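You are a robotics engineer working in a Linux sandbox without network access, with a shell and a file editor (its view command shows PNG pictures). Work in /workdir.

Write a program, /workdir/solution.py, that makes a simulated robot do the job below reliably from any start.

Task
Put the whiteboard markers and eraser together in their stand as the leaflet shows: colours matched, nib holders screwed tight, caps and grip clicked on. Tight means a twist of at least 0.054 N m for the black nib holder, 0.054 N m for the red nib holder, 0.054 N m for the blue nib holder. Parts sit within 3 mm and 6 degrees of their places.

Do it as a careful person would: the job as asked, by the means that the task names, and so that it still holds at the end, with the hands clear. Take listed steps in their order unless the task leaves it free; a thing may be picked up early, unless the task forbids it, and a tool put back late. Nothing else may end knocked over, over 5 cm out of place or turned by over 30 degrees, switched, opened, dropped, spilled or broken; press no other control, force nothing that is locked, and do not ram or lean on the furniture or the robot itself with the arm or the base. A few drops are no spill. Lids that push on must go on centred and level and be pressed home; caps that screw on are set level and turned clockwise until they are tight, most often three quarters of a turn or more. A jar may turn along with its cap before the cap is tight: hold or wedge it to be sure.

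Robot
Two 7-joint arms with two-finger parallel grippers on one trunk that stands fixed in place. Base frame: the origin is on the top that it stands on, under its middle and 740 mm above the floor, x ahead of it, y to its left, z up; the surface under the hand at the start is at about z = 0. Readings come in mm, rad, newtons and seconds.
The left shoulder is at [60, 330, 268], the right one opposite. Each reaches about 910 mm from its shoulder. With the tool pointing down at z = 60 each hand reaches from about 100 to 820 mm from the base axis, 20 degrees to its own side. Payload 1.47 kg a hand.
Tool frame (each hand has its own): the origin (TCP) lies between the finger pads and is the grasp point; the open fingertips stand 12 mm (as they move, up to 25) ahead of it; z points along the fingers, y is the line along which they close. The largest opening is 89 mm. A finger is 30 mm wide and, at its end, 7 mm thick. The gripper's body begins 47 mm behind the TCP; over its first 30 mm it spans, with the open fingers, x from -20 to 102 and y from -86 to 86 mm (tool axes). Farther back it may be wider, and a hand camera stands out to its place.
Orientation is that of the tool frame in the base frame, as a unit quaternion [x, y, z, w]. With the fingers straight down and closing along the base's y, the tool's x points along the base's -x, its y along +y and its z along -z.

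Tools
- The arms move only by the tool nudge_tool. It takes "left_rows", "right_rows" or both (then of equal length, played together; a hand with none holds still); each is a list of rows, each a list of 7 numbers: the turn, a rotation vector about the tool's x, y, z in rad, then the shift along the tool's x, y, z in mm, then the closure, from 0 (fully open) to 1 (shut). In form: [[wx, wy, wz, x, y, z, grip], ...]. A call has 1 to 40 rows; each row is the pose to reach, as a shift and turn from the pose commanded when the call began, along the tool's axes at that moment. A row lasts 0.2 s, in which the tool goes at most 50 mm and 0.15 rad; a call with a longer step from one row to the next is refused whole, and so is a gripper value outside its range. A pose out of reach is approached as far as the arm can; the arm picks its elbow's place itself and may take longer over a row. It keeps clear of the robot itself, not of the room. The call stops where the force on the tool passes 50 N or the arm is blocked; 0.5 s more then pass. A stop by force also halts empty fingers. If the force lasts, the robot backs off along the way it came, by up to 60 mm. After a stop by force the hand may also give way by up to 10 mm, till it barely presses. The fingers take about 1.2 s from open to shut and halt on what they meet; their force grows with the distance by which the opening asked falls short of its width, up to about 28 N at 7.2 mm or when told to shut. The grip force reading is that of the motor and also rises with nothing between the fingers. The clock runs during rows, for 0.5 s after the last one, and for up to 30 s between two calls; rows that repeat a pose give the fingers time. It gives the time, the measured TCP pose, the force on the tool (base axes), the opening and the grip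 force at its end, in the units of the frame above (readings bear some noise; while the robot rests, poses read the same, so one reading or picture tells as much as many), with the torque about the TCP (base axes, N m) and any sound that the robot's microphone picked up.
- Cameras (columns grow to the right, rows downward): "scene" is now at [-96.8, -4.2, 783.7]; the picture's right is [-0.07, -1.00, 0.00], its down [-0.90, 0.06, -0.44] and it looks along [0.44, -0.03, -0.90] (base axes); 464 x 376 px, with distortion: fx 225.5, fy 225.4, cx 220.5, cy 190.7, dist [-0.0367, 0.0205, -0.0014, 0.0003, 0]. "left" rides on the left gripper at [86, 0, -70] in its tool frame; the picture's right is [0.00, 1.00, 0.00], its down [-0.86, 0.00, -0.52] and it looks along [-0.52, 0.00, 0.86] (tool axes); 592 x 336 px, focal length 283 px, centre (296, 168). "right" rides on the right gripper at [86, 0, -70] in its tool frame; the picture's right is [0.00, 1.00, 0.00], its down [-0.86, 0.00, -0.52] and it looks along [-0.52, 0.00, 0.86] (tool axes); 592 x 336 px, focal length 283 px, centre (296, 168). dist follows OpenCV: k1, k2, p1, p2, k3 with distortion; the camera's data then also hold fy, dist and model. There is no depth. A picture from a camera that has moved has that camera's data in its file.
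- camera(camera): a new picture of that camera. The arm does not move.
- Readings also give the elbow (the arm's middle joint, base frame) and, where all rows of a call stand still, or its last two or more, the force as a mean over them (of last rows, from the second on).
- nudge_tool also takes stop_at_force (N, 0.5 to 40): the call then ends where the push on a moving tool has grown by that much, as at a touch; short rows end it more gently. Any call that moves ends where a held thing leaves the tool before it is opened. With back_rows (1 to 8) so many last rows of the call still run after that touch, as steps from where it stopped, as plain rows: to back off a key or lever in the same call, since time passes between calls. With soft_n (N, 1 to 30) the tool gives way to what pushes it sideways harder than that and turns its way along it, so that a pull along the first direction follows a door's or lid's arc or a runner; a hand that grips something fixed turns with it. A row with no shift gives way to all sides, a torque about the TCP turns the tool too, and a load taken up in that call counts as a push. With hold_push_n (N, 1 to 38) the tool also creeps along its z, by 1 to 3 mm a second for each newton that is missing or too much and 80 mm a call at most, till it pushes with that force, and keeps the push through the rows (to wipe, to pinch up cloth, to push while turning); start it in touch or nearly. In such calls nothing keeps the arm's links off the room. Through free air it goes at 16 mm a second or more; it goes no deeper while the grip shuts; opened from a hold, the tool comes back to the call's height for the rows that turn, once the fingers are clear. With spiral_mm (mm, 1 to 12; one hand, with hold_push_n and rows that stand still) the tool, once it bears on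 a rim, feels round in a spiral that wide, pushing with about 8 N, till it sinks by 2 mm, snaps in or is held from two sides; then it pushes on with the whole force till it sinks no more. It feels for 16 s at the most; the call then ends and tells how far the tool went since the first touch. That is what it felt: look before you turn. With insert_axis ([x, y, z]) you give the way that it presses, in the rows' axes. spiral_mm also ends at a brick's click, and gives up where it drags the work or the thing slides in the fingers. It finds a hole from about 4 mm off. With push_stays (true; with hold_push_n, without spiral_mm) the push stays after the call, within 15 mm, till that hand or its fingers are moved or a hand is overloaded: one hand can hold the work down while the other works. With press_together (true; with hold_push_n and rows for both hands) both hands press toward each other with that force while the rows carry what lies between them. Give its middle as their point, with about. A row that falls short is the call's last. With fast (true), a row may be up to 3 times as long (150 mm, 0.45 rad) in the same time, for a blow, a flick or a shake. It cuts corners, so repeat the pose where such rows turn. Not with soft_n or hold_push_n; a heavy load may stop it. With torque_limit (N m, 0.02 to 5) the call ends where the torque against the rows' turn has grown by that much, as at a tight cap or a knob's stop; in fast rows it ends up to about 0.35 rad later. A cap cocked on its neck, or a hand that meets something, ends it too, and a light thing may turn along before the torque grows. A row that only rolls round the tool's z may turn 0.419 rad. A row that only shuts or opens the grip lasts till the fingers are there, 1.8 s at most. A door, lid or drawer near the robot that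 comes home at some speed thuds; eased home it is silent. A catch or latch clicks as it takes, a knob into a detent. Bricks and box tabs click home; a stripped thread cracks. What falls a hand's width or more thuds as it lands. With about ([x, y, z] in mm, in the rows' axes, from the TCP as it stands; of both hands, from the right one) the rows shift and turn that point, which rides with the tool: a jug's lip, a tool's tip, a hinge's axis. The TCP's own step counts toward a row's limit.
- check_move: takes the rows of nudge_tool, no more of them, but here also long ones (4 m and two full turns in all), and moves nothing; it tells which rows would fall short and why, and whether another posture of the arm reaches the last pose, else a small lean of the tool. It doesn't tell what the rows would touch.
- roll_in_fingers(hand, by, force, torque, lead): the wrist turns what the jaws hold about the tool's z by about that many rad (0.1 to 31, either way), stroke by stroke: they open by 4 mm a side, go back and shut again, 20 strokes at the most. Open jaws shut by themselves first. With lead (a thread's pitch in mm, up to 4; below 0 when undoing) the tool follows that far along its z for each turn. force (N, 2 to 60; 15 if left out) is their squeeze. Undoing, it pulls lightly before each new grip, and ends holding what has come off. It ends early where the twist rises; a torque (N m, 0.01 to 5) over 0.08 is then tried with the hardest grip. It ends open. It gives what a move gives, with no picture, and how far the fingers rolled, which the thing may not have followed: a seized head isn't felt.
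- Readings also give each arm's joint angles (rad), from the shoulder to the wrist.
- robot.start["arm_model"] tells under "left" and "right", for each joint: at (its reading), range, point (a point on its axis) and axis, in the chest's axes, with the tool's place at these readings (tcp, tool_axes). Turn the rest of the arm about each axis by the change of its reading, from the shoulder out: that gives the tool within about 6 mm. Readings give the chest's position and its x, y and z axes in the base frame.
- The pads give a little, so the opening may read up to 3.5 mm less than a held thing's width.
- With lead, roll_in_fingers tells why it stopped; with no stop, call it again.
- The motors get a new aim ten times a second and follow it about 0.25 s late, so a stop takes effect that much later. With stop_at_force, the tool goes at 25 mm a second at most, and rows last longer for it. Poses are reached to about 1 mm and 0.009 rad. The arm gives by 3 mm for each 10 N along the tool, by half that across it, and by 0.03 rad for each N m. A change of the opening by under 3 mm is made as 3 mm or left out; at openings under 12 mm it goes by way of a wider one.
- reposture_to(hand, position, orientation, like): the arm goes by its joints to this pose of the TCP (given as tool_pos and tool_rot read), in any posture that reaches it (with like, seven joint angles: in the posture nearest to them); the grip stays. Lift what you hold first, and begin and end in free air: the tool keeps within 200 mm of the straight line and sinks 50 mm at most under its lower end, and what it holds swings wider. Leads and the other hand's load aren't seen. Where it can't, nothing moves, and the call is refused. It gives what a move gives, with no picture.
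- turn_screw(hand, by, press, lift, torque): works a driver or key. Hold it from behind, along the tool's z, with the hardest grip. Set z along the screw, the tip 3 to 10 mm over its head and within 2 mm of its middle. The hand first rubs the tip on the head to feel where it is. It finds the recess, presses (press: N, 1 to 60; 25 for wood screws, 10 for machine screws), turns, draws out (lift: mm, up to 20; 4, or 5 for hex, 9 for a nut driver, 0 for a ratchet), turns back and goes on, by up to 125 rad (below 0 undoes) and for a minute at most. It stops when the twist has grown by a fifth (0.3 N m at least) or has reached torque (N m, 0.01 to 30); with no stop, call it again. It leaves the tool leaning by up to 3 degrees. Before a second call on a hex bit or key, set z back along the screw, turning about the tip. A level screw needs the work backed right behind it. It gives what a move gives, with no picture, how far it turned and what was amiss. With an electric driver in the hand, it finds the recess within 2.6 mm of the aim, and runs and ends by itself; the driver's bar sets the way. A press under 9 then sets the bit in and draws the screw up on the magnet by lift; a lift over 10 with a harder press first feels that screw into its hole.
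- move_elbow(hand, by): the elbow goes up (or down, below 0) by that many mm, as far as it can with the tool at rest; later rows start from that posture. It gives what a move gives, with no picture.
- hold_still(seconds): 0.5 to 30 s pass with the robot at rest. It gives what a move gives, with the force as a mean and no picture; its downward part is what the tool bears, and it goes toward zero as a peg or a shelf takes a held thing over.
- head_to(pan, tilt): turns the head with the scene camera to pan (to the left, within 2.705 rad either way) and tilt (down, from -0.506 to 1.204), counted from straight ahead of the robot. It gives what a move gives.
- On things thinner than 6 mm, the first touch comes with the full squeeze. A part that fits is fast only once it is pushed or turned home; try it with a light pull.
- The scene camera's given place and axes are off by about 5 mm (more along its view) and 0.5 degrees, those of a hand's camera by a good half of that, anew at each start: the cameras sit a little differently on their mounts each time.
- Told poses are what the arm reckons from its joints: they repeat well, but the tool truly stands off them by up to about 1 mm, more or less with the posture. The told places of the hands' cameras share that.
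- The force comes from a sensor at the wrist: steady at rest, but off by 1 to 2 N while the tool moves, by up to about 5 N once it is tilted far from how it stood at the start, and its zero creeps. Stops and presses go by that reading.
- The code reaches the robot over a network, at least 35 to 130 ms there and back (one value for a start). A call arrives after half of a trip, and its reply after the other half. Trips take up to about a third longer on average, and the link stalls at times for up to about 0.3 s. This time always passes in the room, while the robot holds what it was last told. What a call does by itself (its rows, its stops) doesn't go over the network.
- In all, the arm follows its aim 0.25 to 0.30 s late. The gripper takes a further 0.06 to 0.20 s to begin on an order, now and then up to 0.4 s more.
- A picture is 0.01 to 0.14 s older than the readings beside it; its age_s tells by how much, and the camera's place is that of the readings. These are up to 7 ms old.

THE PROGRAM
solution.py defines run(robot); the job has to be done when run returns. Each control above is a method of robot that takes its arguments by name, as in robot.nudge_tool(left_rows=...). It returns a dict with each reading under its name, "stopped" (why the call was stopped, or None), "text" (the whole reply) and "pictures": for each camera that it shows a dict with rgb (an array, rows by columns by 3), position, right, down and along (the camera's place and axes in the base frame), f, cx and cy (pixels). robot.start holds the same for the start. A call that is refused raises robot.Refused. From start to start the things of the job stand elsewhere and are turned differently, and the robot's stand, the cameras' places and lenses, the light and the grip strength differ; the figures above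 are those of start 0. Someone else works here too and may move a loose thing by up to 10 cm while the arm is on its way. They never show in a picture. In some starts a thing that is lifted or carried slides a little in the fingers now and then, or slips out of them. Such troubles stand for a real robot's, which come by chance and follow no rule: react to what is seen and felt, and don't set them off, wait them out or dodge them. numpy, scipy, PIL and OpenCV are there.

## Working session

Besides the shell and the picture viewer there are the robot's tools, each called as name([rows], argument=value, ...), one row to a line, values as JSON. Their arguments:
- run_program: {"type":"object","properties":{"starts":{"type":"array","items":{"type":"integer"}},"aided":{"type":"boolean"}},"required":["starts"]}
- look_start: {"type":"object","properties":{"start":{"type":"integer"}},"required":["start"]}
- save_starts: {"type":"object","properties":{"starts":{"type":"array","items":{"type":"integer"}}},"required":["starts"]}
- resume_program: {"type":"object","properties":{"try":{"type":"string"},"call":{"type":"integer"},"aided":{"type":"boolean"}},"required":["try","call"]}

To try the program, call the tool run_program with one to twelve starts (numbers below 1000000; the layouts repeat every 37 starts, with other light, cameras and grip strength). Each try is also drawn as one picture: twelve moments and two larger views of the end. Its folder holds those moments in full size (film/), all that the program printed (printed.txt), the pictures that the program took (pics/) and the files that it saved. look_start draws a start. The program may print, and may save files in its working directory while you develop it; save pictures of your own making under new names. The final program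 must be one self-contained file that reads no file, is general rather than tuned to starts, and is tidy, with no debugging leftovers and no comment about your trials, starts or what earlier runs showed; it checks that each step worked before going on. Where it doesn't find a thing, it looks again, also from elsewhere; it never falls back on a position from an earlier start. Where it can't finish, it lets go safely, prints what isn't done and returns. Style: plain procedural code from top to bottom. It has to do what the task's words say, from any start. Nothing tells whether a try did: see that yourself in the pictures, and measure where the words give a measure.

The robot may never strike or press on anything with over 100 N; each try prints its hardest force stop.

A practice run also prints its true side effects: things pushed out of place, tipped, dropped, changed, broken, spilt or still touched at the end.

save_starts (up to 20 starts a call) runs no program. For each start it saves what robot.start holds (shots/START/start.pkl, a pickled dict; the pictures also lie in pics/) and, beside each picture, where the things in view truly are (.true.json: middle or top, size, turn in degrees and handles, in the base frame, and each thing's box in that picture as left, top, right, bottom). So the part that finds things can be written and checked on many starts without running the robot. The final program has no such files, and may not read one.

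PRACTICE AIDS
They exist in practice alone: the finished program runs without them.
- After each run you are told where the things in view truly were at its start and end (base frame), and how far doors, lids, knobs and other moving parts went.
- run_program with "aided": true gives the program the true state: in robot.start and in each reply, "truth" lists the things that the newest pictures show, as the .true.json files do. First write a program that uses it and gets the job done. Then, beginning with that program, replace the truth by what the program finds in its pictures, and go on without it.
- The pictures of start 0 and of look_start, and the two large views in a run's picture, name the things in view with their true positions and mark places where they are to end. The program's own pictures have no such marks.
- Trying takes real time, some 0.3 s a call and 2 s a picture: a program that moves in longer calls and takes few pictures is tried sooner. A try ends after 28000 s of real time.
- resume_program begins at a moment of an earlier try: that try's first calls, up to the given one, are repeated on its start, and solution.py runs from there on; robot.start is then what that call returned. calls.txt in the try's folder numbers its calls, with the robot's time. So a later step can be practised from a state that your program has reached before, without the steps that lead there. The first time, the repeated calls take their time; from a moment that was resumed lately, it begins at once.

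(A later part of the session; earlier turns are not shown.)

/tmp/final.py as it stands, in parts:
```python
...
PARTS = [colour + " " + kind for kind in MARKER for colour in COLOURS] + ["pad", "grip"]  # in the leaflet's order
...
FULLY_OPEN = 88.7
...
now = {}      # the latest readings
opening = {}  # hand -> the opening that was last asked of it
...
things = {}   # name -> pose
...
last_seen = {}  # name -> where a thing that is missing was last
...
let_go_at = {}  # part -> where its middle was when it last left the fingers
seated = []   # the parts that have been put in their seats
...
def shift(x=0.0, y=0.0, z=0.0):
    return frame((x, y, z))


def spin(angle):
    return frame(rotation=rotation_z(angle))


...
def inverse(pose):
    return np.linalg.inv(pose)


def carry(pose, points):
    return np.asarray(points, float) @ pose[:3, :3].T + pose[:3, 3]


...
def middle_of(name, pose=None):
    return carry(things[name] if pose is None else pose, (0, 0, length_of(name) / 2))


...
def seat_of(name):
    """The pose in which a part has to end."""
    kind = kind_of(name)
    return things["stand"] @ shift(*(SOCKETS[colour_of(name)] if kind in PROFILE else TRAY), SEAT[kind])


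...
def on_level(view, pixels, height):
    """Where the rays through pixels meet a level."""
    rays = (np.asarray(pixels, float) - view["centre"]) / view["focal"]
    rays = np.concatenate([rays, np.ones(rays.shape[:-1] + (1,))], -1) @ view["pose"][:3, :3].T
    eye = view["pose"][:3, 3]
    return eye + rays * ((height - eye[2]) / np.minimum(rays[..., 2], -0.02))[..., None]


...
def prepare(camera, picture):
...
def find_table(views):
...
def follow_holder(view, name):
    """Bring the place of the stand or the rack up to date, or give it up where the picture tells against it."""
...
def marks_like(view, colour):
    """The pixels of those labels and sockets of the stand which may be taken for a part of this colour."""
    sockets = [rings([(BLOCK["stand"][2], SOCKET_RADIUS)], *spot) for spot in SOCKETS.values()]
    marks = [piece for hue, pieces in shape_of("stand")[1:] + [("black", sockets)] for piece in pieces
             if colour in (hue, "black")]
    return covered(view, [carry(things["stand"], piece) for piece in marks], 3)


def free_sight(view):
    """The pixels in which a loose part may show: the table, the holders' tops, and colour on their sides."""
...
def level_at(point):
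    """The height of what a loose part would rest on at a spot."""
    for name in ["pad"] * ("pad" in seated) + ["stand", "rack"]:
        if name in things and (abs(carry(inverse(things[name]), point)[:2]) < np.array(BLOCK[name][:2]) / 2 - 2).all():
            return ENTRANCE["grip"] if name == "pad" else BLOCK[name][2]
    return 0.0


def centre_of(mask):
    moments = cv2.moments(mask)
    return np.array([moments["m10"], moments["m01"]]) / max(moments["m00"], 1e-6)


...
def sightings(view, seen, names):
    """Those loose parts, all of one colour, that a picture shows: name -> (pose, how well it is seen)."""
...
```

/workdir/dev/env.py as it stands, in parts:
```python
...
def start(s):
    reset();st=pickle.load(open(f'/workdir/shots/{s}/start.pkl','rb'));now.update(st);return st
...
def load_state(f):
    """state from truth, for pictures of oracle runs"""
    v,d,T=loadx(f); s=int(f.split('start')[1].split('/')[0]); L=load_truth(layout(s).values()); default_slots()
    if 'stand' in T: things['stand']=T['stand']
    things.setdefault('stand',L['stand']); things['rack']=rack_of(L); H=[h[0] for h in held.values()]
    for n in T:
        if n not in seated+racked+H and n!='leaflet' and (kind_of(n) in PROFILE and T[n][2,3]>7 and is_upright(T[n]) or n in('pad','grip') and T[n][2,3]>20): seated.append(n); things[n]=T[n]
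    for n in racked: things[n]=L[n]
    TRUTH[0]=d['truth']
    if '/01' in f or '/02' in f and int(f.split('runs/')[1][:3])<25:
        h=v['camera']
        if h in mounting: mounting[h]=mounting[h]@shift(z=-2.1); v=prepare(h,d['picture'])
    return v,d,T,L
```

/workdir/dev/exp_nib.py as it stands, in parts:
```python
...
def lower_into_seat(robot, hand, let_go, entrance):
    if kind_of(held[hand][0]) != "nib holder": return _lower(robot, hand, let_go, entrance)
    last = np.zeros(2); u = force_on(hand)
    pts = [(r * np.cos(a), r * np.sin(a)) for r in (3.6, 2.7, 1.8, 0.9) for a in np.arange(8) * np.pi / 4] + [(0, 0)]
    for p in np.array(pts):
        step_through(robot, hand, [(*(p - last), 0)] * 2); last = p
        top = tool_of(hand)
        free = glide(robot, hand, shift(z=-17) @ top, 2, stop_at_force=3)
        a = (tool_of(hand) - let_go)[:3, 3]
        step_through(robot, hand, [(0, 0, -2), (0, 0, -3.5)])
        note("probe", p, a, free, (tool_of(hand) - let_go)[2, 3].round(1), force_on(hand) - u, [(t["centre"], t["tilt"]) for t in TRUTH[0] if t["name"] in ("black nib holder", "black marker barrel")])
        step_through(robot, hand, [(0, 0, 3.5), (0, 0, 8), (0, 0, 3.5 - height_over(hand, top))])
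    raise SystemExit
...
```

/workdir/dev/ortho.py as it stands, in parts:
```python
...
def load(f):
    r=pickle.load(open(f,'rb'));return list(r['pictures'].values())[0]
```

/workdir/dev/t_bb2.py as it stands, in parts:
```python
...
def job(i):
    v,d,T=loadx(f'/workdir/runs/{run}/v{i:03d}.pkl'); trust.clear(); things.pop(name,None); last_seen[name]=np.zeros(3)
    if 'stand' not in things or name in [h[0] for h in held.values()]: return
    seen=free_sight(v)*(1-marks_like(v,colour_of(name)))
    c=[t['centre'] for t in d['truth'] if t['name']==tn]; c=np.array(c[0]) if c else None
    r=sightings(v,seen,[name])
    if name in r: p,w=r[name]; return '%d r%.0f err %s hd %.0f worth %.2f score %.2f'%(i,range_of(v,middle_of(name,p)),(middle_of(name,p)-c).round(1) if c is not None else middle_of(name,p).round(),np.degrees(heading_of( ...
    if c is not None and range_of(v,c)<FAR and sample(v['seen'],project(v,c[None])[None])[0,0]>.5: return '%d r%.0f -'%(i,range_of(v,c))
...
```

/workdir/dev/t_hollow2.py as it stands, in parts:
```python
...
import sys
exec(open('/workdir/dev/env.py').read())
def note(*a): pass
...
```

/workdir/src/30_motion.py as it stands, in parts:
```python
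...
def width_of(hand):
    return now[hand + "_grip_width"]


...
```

```bash
cd /workdir && cat > dev/t_edge.py <<'EOF'
exec(open('/workdir/dev/env.py').read())
import json
from PIL import Image
R='/workdir/runs/070_start1074/pics/'
def pic(n):
    d=json.load(open(R+n+'.json')); d={k:(np.array(v) if isinstance(v,list) else v) for k,v in d.items()}
    d['rgb']=np.array(Image.open(R+n+'.png').convert('RGB')); return d
st=start(1); opening.update(left=FULLY_OPEN,right=FULLY_OPEN)
find_table([prepare('scene',st['pictures']['scene'])])
things['stand']=shift(186,-234,0)@spin(np.radians(97)); things['rack']=shift(155,-515,0)@spin(np.radians(89))
for n in PARTS[:6]: things[n]=seat_of(n); seated.append(n)
name='black nib holder'; last_seen[name]=let_go_at[name]=np.array([191,-354,110.])
_ex=explain
def explain(view,seen,blob,nm):
    r=_ex(view,seen,blob,nm); p=on_level(view,centre_of(blob),42)
    if np.linalg.norm(p[:2]-(164,-313))<25 and nm==name: print('OUT    blob',int(blob.sum()),'local',carry(inverse(things['stand']),p)[:2].round(),'level',level_at(p),'score %.2f'%r[0])
    return r
for n in ['339_left','351_right','362_left','1165_left','1187_left','1207_right']:
    hand=n.split('_')[1]
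    try:
        now[hand+'_grip_width']=88.8
        v=prepare(hand,pic(n)); v['seen']=np.ones_like(v['seen']); follow_holder(v,'stand')
        for q in seated: things[q]=seat_of(q)
        seen=free_sight(v)*(1-marks_like(v,'black'))
        f=sightings(v,seen,[name]); print('OUT',n,{k:middle_of(k,p[0]).round() for k,p in f.items()})
    except Exception as e: print('OUT',n,'ERR',repr(e))
EOF
timeout 200 python dev/t_edge.py 2>&1 | grep -E "OUT|Error|Trace|line" | head -30
```

```text
OUT    blob 1179 local [-78.  33.] level 36 score 0.57
OUT 339_left {}
OUT 351_right {'black nib holder': array([81., 71.,  9.])}
OUT    blob 259 local [-67.  47.] level 0.0 score 0.66
OUT 362_left {'black nib holder': array([ 148., -323.,    9.])}
OUT    blob 180 local [-65.  46.] level 0.0 score 0.41
OUT 1165_left {}
OUT    blob 174 local [-68.  46.] level 0.0 score 0.41
OUT 1187_left {}
OUT 1207_right {}
```

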